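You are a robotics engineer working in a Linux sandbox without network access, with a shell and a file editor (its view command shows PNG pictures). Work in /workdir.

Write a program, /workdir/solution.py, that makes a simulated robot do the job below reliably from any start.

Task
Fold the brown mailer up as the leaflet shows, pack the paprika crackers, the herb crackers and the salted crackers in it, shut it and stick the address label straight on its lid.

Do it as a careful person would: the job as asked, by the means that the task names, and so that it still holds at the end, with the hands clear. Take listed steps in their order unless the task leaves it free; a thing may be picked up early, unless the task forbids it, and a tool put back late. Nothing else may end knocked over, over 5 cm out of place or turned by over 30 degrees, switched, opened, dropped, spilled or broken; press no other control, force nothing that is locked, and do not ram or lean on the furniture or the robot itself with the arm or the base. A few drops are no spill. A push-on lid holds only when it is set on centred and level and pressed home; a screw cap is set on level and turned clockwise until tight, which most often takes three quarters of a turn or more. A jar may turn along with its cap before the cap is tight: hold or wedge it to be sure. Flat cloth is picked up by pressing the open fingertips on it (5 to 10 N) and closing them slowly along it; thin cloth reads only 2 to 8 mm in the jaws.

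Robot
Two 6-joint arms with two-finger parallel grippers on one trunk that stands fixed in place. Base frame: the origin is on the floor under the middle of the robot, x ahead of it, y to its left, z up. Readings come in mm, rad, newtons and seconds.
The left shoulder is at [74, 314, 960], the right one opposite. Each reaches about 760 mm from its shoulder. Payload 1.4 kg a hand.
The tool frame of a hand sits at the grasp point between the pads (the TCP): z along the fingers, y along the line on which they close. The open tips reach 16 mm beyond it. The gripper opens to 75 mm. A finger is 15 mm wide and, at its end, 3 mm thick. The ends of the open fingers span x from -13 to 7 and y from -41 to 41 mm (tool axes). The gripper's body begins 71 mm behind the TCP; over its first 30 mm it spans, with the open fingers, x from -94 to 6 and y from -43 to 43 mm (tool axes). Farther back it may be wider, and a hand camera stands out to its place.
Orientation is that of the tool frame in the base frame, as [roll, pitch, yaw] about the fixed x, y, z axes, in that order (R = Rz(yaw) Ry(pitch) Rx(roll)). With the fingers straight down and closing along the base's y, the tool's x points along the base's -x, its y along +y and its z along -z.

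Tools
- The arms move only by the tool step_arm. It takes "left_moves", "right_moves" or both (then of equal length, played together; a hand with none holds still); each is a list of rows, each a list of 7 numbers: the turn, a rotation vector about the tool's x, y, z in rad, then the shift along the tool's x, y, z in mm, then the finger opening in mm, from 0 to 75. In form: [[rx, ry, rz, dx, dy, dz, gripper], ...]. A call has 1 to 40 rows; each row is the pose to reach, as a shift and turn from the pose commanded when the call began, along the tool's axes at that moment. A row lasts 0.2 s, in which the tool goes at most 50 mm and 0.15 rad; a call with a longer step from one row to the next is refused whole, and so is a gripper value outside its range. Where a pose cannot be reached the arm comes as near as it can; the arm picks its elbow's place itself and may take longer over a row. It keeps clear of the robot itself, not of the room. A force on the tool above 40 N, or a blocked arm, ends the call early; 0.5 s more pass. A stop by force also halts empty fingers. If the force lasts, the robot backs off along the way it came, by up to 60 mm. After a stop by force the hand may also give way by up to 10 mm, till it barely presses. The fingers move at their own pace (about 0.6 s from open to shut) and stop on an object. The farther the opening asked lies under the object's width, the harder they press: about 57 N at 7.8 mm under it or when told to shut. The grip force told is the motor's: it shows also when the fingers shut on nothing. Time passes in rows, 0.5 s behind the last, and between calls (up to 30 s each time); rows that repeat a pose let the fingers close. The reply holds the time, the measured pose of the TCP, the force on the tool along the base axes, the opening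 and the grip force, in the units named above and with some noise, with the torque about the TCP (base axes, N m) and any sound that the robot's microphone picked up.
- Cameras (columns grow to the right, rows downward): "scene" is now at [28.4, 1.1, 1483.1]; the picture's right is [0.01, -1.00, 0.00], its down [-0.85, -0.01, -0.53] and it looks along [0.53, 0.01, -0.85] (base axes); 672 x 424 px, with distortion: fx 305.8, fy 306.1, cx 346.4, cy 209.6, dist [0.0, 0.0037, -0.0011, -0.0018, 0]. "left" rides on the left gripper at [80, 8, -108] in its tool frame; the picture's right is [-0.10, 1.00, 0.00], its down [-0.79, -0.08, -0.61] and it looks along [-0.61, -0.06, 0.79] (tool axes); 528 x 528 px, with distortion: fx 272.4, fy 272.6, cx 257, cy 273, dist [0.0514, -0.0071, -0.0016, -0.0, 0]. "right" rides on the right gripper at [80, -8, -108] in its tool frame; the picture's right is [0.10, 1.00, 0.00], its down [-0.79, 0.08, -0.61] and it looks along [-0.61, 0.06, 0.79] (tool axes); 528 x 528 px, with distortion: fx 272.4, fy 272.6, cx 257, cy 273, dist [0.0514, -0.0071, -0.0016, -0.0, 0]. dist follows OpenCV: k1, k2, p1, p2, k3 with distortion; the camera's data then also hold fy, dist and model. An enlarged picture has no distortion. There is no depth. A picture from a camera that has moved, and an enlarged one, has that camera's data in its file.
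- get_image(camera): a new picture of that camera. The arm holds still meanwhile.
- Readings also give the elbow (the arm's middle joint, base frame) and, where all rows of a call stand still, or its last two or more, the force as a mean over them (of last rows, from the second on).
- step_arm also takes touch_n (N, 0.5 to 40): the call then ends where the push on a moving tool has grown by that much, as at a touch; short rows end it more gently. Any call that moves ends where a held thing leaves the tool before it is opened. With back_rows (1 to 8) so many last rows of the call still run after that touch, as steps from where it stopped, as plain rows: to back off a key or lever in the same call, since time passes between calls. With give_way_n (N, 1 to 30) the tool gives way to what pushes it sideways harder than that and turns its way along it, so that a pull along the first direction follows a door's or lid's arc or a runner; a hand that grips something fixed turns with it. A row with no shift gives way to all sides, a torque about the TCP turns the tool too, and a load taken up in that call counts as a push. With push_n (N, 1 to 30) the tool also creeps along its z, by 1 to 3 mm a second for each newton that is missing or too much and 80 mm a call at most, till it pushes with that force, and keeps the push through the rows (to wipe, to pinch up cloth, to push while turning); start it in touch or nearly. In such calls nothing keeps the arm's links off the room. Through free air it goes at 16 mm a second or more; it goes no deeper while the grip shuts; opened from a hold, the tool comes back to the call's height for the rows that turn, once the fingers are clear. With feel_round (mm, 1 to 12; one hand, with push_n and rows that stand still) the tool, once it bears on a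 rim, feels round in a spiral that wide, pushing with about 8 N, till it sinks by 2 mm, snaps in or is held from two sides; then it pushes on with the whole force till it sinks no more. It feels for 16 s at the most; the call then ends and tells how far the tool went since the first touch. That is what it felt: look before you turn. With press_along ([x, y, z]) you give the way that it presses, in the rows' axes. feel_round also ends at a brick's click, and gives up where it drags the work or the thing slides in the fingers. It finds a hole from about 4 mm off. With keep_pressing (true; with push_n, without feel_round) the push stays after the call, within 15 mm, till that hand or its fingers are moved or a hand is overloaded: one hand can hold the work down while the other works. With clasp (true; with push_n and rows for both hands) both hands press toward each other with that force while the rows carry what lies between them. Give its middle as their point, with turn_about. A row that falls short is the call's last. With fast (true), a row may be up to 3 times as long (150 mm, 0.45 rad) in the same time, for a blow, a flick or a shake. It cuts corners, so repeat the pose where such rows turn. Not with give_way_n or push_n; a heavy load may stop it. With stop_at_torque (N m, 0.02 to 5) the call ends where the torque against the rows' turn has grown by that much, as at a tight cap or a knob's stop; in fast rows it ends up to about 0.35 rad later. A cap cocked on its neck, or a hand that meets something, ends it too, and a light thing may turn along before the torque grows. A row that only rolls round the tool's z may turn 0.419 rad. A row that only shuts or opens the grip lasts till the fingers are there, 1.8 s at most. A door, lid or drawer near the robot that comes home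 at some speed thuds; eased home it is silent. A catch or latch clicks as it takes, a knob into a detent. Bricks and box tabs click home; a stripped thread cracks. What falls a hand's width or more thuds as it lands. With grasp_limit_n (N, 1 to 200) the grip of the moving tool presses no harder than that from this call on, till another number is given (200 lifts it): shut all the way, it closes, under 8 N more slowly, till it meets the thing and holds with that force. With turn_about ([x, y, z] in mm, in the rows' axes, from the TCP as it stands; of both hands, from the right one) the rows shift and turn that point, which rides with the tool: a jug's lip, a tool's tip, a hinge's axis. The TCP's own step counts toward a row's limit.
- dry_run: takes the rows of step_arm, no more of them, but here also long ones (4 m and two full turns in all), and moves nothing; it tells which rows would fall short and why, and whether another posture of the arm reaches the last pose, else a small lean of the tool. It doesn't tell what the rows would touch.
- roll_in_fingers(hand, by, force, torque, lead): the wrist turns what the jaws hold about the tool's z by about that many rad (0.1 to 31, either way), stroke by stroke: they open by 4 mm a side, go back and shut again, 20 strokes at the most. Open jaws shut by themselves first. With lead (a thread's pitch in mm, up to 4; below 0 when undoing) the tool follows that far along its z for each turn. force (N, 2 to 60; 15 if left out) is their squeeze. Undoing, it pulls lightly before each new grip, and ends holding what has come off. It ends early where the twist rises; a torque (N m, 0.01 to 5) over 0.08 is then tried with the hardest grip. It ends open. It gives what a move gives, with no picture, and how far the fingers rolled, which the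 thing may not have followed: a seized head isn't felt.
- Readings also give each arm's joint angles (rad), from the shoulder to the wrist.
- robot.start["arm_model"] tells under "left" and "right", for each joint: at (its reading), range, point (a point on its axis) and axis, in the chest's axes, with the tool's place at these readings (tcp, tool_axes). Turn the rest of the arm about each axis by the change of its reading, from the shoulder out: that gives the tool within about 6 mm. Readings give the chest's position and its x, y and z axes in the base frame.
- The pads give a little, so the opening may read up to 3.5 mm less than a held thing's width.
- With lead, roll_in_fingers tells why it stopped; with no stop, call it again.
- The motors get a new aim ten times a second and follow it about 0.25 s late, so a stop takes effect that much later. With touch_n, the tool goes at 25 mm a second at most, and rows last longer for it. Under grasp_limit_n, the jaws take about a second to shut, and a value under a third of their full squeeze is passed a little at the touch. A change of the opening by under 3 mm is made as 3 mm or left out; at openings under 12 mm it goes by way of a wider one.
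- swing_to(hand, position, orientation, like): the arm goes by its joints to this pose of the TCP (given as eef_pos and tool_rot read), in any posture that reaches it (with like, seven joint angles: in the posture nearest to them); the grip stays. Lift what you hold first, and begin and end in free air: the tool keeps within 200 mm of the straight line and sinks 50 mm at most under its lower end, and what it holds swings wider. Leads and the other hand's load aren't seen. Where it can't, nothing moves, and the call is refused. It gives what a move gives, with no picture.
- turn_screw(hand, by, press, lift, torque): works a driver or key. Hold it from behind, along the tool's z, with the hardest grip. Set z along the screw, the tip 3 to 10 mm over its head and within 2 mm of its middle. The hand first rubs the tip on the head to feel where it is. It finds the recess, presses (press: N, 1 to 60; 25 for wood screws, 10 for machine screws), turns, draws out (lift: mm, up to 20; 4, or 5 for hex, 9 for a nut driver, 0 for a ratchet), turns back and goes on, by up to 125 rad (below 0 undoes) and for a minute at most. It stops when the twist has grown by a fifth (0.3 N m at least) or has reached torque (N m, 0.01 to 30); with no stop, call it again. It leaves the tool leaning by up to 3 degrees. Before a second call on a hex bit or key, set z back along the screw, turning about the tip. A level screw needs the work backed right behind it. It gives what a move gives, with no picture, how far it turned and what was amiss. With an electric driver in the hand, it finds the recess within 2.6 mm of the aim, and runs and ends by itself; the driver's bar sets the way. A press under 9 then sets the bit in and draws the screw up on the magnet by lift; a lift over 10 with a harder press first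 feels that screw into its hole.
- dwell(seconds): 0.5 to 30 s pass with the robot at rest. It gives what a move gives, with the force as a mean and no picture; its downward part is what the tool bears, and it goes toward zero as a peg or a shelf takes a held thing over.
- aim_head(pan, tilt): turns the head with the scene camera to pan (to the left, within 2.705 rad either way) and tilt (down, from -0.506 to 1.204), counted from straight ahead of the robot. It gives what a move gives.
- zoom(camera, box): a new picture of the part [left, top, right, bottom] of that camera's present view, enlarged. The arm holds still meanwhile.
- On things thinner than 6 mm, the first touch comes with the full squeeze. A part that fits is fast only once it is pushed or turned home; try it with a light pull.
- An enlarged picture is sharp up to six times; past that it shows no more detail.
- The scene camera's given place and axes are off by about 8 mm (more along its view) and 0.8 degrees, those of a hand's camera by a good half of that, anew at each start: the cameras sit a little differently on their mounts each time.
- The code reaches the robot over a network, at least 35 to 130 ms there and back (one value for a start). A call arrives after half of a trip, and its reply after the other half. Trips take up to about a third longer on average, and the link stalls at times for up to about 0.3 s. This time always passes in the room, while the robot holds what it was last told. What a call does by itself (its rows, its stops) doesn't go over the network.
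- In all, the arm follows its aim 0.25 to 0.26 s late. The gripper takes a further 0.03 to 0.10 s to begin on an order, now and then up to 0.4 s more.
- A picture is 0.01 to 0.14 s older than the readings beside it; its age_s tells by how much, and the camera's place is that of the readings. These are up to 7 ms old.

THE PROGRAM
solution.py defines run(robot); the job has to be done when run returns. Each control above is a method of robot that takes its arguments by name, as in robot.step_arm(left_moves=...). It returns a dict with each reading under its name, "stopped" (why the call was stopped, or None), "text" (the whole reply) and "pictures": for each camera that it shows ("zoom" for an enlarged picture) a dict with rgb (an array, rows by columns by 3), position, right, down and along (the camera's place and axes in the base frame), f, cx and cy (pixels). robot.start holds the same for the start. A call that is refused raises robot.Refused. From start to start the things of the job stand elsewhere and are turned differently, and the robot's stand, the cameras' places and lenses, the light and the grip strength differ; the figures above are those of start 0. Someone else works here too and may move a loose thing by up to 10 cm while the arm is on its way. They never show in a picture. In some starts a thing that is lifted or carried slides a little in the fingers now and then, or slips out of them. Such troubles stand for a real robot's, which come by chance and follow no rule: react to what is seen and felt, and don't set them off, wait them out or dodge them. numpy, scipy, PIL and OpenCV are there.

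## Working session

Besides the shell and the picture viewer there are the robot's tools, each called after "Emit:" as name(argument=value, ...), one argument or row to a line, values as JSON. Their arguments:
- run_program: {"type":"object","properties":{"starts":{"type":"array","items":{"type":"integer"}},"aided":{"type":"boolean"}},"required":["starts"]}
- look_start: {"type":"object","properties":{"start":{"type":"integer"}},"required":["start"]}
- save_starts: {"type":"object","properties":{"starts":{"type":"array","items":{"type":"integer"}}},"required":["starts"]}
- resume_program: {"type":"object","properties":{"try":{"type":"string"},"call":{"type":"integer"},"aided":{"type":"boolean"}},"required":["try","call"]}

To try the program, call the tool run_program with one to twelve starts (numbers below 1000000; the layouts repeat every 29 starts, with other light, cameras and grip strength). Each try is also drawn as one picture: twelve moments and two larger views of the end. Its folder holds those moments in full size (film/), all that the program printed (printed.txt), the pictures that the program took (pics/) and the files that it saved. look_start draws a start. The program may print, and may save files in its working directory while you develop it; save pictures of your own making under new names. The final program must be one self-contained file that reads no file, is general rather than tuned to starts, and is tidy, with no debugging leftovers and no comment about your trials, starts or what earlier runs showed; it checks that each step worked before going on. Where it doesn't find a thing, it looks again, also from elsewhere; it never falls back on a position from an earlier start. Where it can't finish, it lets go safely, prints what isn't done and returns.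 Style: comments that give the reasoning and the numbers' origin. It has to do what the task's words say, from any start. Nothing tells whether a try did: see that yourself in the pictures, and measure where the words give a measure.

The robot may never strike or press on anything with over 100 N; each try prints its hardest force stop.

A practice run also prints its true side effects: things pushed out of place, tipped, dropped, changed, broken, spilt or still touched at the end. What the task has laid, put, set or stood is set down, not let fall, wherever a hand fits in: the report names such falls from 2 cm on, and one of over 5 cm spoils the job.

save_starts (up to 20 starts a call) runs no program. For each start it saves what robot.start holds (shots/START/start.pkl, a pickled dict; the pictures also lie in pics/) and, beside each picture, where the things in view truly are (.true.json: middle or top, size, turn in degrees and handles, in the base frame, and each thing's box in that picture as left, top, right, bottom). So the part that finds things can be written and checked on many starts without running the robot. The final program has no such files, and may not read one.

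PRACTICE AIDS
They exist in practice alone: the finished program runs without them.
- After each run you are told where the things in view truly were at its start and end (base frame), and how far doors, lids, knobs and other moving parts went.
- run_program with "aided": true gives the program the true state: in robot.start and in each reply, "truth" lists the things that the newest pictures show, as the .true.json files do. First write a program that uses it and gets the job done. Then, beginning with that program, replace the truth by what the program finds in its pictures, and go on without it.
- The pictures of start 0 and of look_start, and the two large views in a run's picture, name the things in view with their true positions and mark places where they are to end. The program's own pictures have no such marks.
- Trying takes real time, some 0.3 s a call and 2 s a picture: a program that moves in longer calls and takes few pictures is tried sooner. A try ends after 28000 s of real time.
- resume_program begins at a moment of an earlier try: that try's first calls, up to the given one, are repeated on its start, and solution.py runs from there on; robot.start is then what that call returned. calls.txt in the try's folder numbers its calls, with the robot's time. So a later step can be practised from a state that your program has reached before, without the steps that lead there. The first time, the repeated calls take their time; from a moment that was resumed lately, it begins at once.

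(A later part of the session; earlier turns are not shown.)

```bash
cd /workdir; cat m/b_mailer.py; cat m/j_track.py; ls runs/092_start28/pics/*zoom.png | xargs -n1 basename | tr '\n' ' '; echo; grep -c . runs/092_start28/calls.txt;  ls runs/092_start120/pics/*zoom.png | xargs -n1 basename | tr '\n' ' '
```

```text
# ------------------------------------------------------------------ the mailer

# The mailer's frame: origin on the table under the middle of the base, x toward the lid,
# y to the left. All sizes were measured in pictures of the flat blank.
CARD = 2.8  # thickness; the creases lie in the card's middle plane
WALL_X, SIDE_Y, LID_X, TUCK_X = 56.5, 98.2, 114.5, 223.7  # where the main creases run on the blank

# A panel hangs on its parent by a crease through `crease`, and lies in direction `away` from it.
Panel = namedtuple('Panel', 'parent crease away outline')


def rectangle(x0, x1, y0, y1):
    return [(x0, y0), (x1, y0), (x1, y1), (x0, y1)]


def with_mirror(half):
    return half + [(x, -y) for x, y in half[::-1] if y]


def make_panels():
    panels = {
        'base': Panel(None, None, None, rectangle(-WALL_X, WALL_X, -SIDE_Y, SIDE_Y)),
        'front': Panel('base', (-WALL_X, 0), (-1, 0), with_mirror(
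            [(-WALL_X, 95.5), (-114, 95.5), (-114, 10.5), (-108.6, 9), (-104.9, 5.2), (-103.5, 0)])),
        'back': Panel('base', (WALL_X, 0), (1, 0), rectangle(WALL_X, LID_X, -95.5, 95.5)),
        'lid': Panel('back', (LID_X, 0), (1, 0), rectangle(LID_X, TUCK_X, -87.7, 87.7)),
        'tuck': Panel('lid', (TUCK_X, 0), (1, 0), with_mirror(
            [(TUCK_X, -82.2), (254.5, -82.2), (262.5, -80.6), (269.3, -76), (273.9, -69.2), (275.5, -61)]))}
    ear = [(59.3, 94.8), (112, 94.8), (110.3, 123.4), (96.3, 147.7), (62.8, 147.7), (59.3, 144.5)]
    inner = [(-53.5, 163), (53.5, 163), (50.8, 219.6), (40.5, 219.6), (38.5, 222.5), (20, 222.5), (18, 219.6),
             (-18, 219.6), (-20, 222.5), (-38.5, 222.5), (-40.5, 219.6), (-50.8, 219.6)]
    wing = [(117, 86), (217.2, 86), (200.3, 136.1), (163.5, 136.1), (147.8, 126.4), (131.3, 113.3), (123.5, 105),
            (117, 96)]
    for hand, s in SIDE.items():
        for name, parent, crease, outline, flip in (
                ('front ear', 'front', 94.8, ear, -1), ('back ear', 'back', 94.8, ear, 1),
                ('outer', 'base', SIDE_Y, rectangle(-58, 58, SIDE_Y, 156.3), 1),
                ('top', hand + ' outer', 156.3, rectangle(-54, 54, 156.3, 163), 1),
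                ('inner', hand + ' top', 163, inner, 1), ('wing', 'lid', 86, wing, 1)):
            panels[f'{hand} {name}'] = Panel(parent, (0, s * crease), (0, s),
                                             [(flip * x, s * y) for x, y in outline][::flip * s])
    return panels


PANELS = make_panels()  # outlines run anticlockwise
BLANK = np.array(with_mirror([
    (-103.5, 0), (-104.9, 5.2), (-108.6, 9), (-114, 10.5), (-114, 95.5), (-112, 96), (-110.3, 123.4),
    (-96.3, 147.7), (-62.8, 147.7), (-59.3, 144.5), (-58, 144.5), (-58, 157.3), (-53.5, 157.3), (-50.8, 219.6),
    (-40.5, 219.6), (-38.5, 222.5), (-20, 222.5), (-18, 219.6), (18, 219.6), (20, 222.5), (38.5, 222.5),
    (40.5, 219.6), (50.8, 219.6), (53.5, 157.3), (58, 157.3), (58, 144.5), (59.3, 144.5), (62.8, 147.7),
    (96.3, 147.7), (110.3, 123.4), (112, 96), (117, 96), (119.5, 99), (123.5, 105), (131.3, 113.3),
    (147.8, 126.4), (163.5, 136.1), (200.3, 136.1), (217.2, 87.7), (223.7, 87.7), (223.7, 82.2), (254.5, 82.2),
    (262.5, 80.6), (269.3, 76), (273.9, 69.2), (275.5, 61)]))[::-1]


def folded(angles):
    """For each panel the turn and shift that take its flat points (x, y, 0) to the mailer's frame."""
    tipped = rot(Y, angles.get('base', 0.0))  # the base's own angle tips it up about the back crease
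    poses = {'base': (tipped, np.array([WALL_X, 0, CARD / 2]) - WALL_X * tipped[..., 0])}
    for name, panel in PANELS.items():
        if panel.parent:
            R, t = poses[panel.parent]
            crease = np.array([*panel.crease, 0.0])
            turn = rot([panel.away[1], -panel.away[0], 0], angles.get(name, 0.0))
            poses[name] = R @ turn, t + apply(R, crease - turn @ crease)
    return poses


def edge_points(outline, step):
    """Points along the longer edges of an outline, clear of its corners, with their outward normals."""
    points, normals = [], []
    outline = np.asarray(outline, float)
    for a, b in zip(outline, np.roll(outline, -1, 0)):
        length = norm(b - a)
        if length >= 7:
            count, along = max(1, int((length - 4) / step)), (b - a) / length
            points += [[*(a + along * (2 + (length - 4) * (k + 0.5) / count)), 0] for k in range(count)]
            normals += [[along[1], -along[0], 0]] * count
    return np.array(points), np.array(normals)


def cover(outline):
    """Points on and in an outline, dense enough that no finger passes between them."""
    outline = np.array(outline, np.float32)
    low, high = outline.min(0), outline.max(0)
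    rim = [np.linspace(a, b, int(norm(b - a) / 7) + 1, endpoint=False)
           for a, b in zip(outline, np.roll(outline, -1, 0))]
    inside = [(x, y) for x in np.arange(low[0] + 7, high[0] - 3, 14) for y in np.arange(low[1] + 7, high[1] - 3, 14)
              if cv2.pointPolygonTest(outline, (float(x), float(y)), False) > 0]
    return np.pad(np.vstack(rim + inside), ((0, 0), (0, 1)))


COVER = {name: cover(panel.outline) for name, panel in PANELS.items()}


def card_points(angles, skip=()):
    return np.vstack([COVER[name] @ R.T + t for name, (R, t) in folded(angles).items() if name not in skip])


# ------------------------------------------------------------------ following the mailer

# A state of the mailer is its place (x, y, turn) followed by the angles of its panels.
ORDER = list(PANELS)
PARENT = [ORDER.index(panel.parent or 'base') for panel in PANELS.values()]
OUTLINES = [np.pad(panel.outline, ((0, 0), (0, 1))) for panel in PANELS.values()]
PANEL_MAP = np.full((600, 600), -1, np.int8)  # which panel lies at each millimetre of the blank, counted from -300
for index, outline in enumerate(OUTLINES):
    cv2.fillPoly(PANEL_MAP, [np.round(outline[:, 1::-1] + 300).astype(np.int32)], index)
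# From, to and step of the angles at which panels are sought; a step moves their far end by some 5 mm.
FOLDS = {'base': (0, 50, 1.5), 'front': (0, 106, 4), 'back': (0, 95, 1.5), 'lid': (-10, 93, 2), 'tuck': (-10, 116, 4),
         'ear': (0, 111, 4), 'outer': (0, 95, 3), 'top': (0, 95, 5), 'inner': (0, 111, 5), 'wing': (-15, 176, 5)}


def panel_at(points):
    cells = np.clip(points + 300.5, 0, 599).astype(np.int16)
    return PANEL_MAP[cells[..., 0], cells[..., 1]]


def make_rims():
    """Points on the panels' edges: the point, its outward normal, its panel, and whether it lies on a crease."""
    rims = []
    for index, panel in enumerate(PANELS.values()):
        for P, out in zip(*edge_points(panel.outline, 6)):
            beyond = panel_at(P + 1.5 * out)
            if index and (beyond <= index or PARENT[beyond] != index):  # a crease belongs to the outer panel
                rims.append((P, out, index, beyond == PARENT[index]))
    return [np.array(column) for column in zip(*rims)]


EDGE, EDGE_NORMAL, EDGE_PANEL, ON_CREASE = make_rims()


def hanging_on(index):
    """A panel and all that turn with it."""
    found = [index]
    for k in range(index + 1, len(ORDER)):
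        found += [k] * (PARENT[k] in found)
    return found


class Sight:
    """A picture of the scene camera's, and how well states of the mailer fit it."""

    def __init__(self, view, hands):
        self.view, self.table_z = view, hands.table_z
        logs = view.logs()
        # The table is the brightest thing; the card's red exceeds its blue by 0.65 more than the table's does.
        brown, weakest = logs[..., 0] - logs[..., 2], logs.min(-1)
        card = np.clip((brown - np.median(brown[weakest > np.percentile(weakest, 80)]) - 0.36) / 0.2, -1, 1)
        # Nothing is known where an arm may hide the card, or where the shelf under the table has its colour.
        arms = np.zeros(card.shape, np.uint8)
        for hand, arm in hands.arms.items():
            balls = arm.balls(hands.true_joints(hand), hands.width(hand))
            depths = (balls - view.P) @ view.R[:, 2]
            for pixel, radius in zip(view.project(balls), (RADII + 22) * view.focal[0] / depths):
                cv2.circle(arms, tuple(np.clip(pixel, -9999, 9999).astype(int).tolist()), int(radius), 1, -1)
        hidden = cv2.morphologyEx(arms * (card < 0), cv2.MORPH_OPEN, np.ones((4, 4)))
        hidden = cv2.dilate(hidden, np.ones((7, 7)))
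        floor = np.array(rectangle(hands.edge_x - 150, hands.edge_x - 5, -700, 700))
        below = cv2.fillPoly(np.zeros_like(arms), [view.project(np.c_[floor, [self.table_z] * 4]).astype(np.int32)], 1)
        self.card = np.where(hidden | below, np.nan, card).astype(np.float32)
        self.coarse = cv2.resize(np.nan_to_num(self.card), None, fx=0.25, fy=0.25, interpolation=cv2.INTER_AREA)
        # The squared slopes of the brightness tell how much of an edge there is in any direction.
        dy, dx = np.gradient(logs.mean(-1))
        self.slopes = cv2.GaussianBlur(np.dstack([dx * dx, 2 * dx * dy, dy * dy]), (0, 0), 1.0)
        self.slopes[np.isnan(self.card)] = np.nan

    def poses(self, states):
        """Turn and shift of each panel in the room, for each of the states."""
        poses = folded(dict(zip(ORDER, states.T[3:]))).values()
        turn = rot(Z, states[:, 2])[:, None]
        origin = np.c_[states[:, :2], np.full(len(states), self.table_z)][:, None]
        return turn @ np.stack([R for R, _ in poses], 1), origin + apply(turn, np.stack([t for _, t in poses], 1))

    def edges(self, states, chosen):
        """Of the chosen edge points: pixel, normal, how far the card's thickness reaches, length (all in pixels),
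        and what lies just beyond them: nothing (0), more card (1), or card in front (2)."""
        R, t = self.poses(states)
        Re, view = R[:, EDGE_PANEL[chosen]], self.view
        P = apply(Re, EDGE[chosen]) + t[:, EDGE_PANEL[chosen]]
        pixels, outward = view.project(P), apply(Re, EDGE_NORMAL[chosen])
        along = view.project(P + np.cross(Re[..., 2], outward)) - pixels
        out = unit(along[..., ::-1] * [-1, 1] + 1e-9)
        out *= np.sign(((view.project(P + outward) - pixels) * out).sum(-1) + 1e-9)[..., None]
        scale = view.focal[0] / ((P - view.P) @ view.R[:, 2])
        cut = np.abs(((view.project(P + Re[..., 2]) - pixels) * out).sum(-1))
        thick = CARD / 2 * np.where(ON_CREASE[chosen], scale, cut)
        # Follow the line of sight that passes 2.5 mm outside the edge, in each panel's own frame.
        ray = (P + 2.5 * out @ view.R[:, :2].T - view.P).astype(np.float32)[:, None] @ R.astype(np.float32)
        eye = ((view.P - t)[..., None, :] @ R).astype(np.float32)
        share = -eye[..., 2] / (ray[..., 2] + 1e-6)
        met = panel_at(eye[..., :2] + share[..., None] * ray[..., :2]) == np.arange(len(ORDER))[:, None]
        nearest = np.where(met, share, 9).min(1)
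        return pixels, out, thick, 6 * norm(along), (nearest < 9) + 1 * (nearest < 0.9965)

    def evidence(self, pixels, out, thick, beyond, width):
        """From 0 to 1: an outline shows as the end of the card's colour, an edge over more card as any sharp line."""
        inside, outside = (sample(self.card, pixels + (thick + k)[..., None] * out) for k in (-width, width))
        squares = np.stack([out[..., 0] ** 2, out[..., 0] * out[..., 1], out[..., 1] ** 2], -1)
        sharp = np.sqrt(np.abs((sample(self.slopes, pixels) * squares).sum(-1)))
        return np.select([beyond == 0, beyond == 1], [(inside - outside) / 2, sharp / (sharp + 0.05)], np.nan)

    def silhouettes(self, states):
        R, t = self.poses(states)
        corners = [np.round(self.view.project(outline @ transposed(R[:, k]) + t[:, k, None]) * 4 - 6).astype(np.int32)
                   for k, outline in enumerate(OUTLINES)]
        masks = np.zeros((len(states),) + self.coarse.shape, np.uint8)
        for k, mask in enumerate(masks):
            for outline in corners:
                cv2.fillPoly(mask, [outline[k]], 1, shift=4)
        return masks

    def scores(self, states, panels=None):
        """Card-coloured area that the states cover, plus the length of these panels' edges that show.
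        If all panels count, edges that fall on one line share what that line is worth."""
        chosen = slice(None) if panels is None else np.isin(EDGE_PANEL, panels)
        pixels, out, thick, length, beyond = self.edges(states, chosen)
        shown = self.evidence(pixels, out, thick, beyond, 3) - np.where(ON_CREASE[chosen], 0.25, 0.4)
        if panels is None:
            apart = pixels[:, None] - pixels[:, :, None]
            across = np.abs((apart * out[:, :, None]).sum(-1))
            same = (across < 5) & (norm(apart) ** 2 - across ** 2 < length[:, None] ** 2 / 4) & (shown > 0)[:, None]
            shown /= np.maximum(1, (same & (np.abs(out @ transposed(out)) > 0.9)).sum(-1) * (shown > 0))
        return (self.silhouettes(states) * self.coarse).sum((1, 2)) * 0.6 + np.nansum(shown * length, 1)

    def scan(self, state, name, belief, trust):
        """Try one panel at all its angles; to leave the believed one, it has to score more by `trust`."""
        index = ORDER.index(name)
        angles = np.r_[state[3 + index], np.arange(*FOLDS[name.split()[-1]])]
        states = np.tile(state, (len(angles), 1))
        states[:, 3 + index] = angles
        doubt = trust * np.minimum(1, np.abs(angles - belief) / 25)
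        rough = self.scores(states, hanging_on(index)) - doubt
        peaks = (rough >= np.roll(rough, 1)) & (rough >= np.roll(rough, -1)) & (rough > rough[0] - 80)
        best = [0] + [k for k in np.argsort(-rough) if peaks[k] and abs(angles[k] - angles[0]) > 3][:3]
        return states[best[np.argmax(self.scores(states[best]) - doubt[best])]] if best[1:] else state

    def fit(self, belief, trust):
        """`trust` tells for the panels that can move how much their believed angle counts."""
        tried = [self.refine(belief, trust, (20, 12, 6, 3))]
        # Scans at a wrong place mislead, so the second round begins at the believed angles again.
        for afresh in (False, True, False):
            state = before = np.r_[tried[-1][:3], belief[3:]] if afresh else tried[-1]
            for name in trust:
                state = self.scan(state, name, belief[3 + ORDER.index(name)], trust[name])
            if not afresh and (state == before).all():
                break
            tried.append(self.refine(state, trust, (12, 6, 3)))
        doubt = np.minimum(1, np.abs(tried - belief)[:, 3:] / 25) @ [trust.get(name, 0) for name in ORDER]
        return tried[np.argmax(self.scores(np.array(tried)) - doubt)]

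    def refine(self, state, loose, reaches):
        """Pull the visible edges onto those found near them; the `loose` panels may be some degrees off."""
        start, spread = state, np.r_[8, 8, 4, [6 if name in loose else 1 for name in ORDER]]
        for reach in reaches:
            pixels, out, thick, _, beyond = (value[0] for value in self.edges(state[None], slice(None)))
            steps = np.arange(-reach - 1, reach + 1.01, 0.5)
            seen = self.evidence(pixels[:, None] + steps[:, None] * out[:, None], out[:, None], thick[:, None],
                                 beyond[:, None], 1.5)
            best = np.argmax(np.nan_to_num(seen) * np.exp(-0.5 * (steps / reach / 1.5) ** 2), 1)
            peak = seen[np.arange(len(seen)), best]
            found = (peak > np.where(ON_CREASE, 0.3, 0.4)) & (np.abs(steps[best]) <= reach)
            near = np.maximum(0, np.nan_to_num(seen - 0.8 * peak[:, None])) * (np.abs(steps - steps[best, None]) <= 3)
            target = (pixels + out * ((near @ steps) / (near.sum(1) + 1e-9))[:, None])[found]
            weight = np.where(beyond == 0, 1, np.where(ON_CREASE, 0.3, 0.6))[found]

            def misses(x):
                R, t = self.poses(state + x)
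                there = self.view.project(apply(R[:, EDGE_PANEL[found]], EDGE[found]) + t[:, EDGE_PANEL[found]])
                return np.c_[((there - target) * out[found]).sum(-1) * weight, 5 * (state + x - start) / spread]
            state = state + newton_step(misses, len(state), reach / 3, len(state))[0]
        return state

    def share_seen(self, state):
        """How much of the outline that is in view lies on the card's edge."""
        pixels, out, thick, length, beyond = self.edges(state[None], slice(None))
        seen = self.evidence(pixels, out, thick, beyond, 3)
        counted = (beyond == 0) & np.isfinite(seen)
        return length[counted & (seen > 0.4)].sum() / (length[counted].sum() + 30)

    def search(self, state, name, angles):
        """From far off: for each of these angles of one panel, the state at the place that fits best."""
        height, width = self.coarse.shape
        image = np.pad(self.coarse, ((height // 2,) * 2, (width // 2,) * 2))
        P, view, found = np.r_[state[:2], self.table_z + 20], self.view, []
        for angle in angles:
            states = state + np.arange(-48, 49, 4)[:, None] * (np.arange(len(state)) == 2)
            states[:, 3 + ORDER.index(name)] = angle
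            peaks = [cv2.minMaxLoc(cv2.matchTemplate(image, mask.astype(np.float32), cv2.TM_CCORR))
                     for mask in self.silhouettes(states)]
            best = np.argmax([peak[1] for peak in peaks])
            pixel = view.project(P) + 4 * np.subtract(peaks[best][3], (width // 2, height // 2))
            ray = view.R @ np.r_[(pixel - view.middle) / view.focal, 1]
            found.append(np.r_[(view.P + ray * (P[2] - view.P[2]) / ray[2])[:2], states[best, 2:]])
        return np.array(found)


005_zoom.png 064_zoom.png 068_zoom.png 077_zoom.png 094_zoom.png 107_zoom.png 109_zoom.png 114_zoom.png 126_zoom.png 129_zoom.png 134_zoom.png 141_zoom.png 143_zoom.png 148_zoom.png 150_zoom.png 154_zoom.png 156_zoom.png 161_zoom.png 166_zoom.png 172_zoom.png 174_zoom.png 189_zoom.png 190_zoom.png 192_zoom.png 196_zoom.png 201_zoom.png 203_zoom.png 206_zoom.png 210_zoom.png 213_zoom.png 
179
005_zoom.png 065_zoom.png 069_zoom.png 078_zoom.png 094_zoom.png 107_zoom.png 109_zoom.png 114_zoom.png 126_zoom.png 129_zoom.png 134_zoom.png 140_zoom.png 144_zoom.png 146_zoom.png 152_zoom.png 157_zoom.png 163_zoom.png 167_zoom.png 177_zoom.png 180_zoom.png 182_zoom.png 188_zoom.png 198_zoom.png 201_zoom.png 230_zoom.png 231_zoom.png 232_zoom.png 234_zoom.png 236_zoom.png 242_zoom.png 245_zoom.png 250_zoom.png 276_zoom.png 286_zoom.png 323_zoom.png 324_zoom.png 327_zoom.png 330_zoom.png 367_zoom.png 368_zoom.png 370_zoom.png 373_zoom.png 410_zoom.png 411_zoom.png 413_zoom.png 416_zoom.png 453_zoom.png 
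```

```bash
cd /workdir; cat > zm.py <<'E'
import sys,cv2,numpy as np
d=sys.argv[1]; ims=[]
for n in sys.argv[2:]:
    i=cv2.resize(cv2.imread(f'/workdir/runs/{d}/pics/{int(n):03d}_zoom.png'),None,fx=.6,fy=.6,interpolation=cv2.INTER_AREA); cv2.putText(i,n,(4,18),0,.6,(0,0,255),2); ims.append(i)
ims+=[0*ims[0]]*(-len(ims)%4); cv2.imwrite('/workdir/pics/a.png',np.vstack([np.hstack(ims[i:i+4]) for i in range(0,len(ims),4)]))
E
python3 zm.py 092_start28 77 94 107 109 114 126 129 134 141 143 154 156 161 166 172 174 189 192 196 201; cp pics/a.png pics/b.png; python3 zm.py 092_start120 163 167 177 180 182 188 198 201 230 231 232 234 236 242 245 250 276 286 323 327
```

```text
(no output)
```

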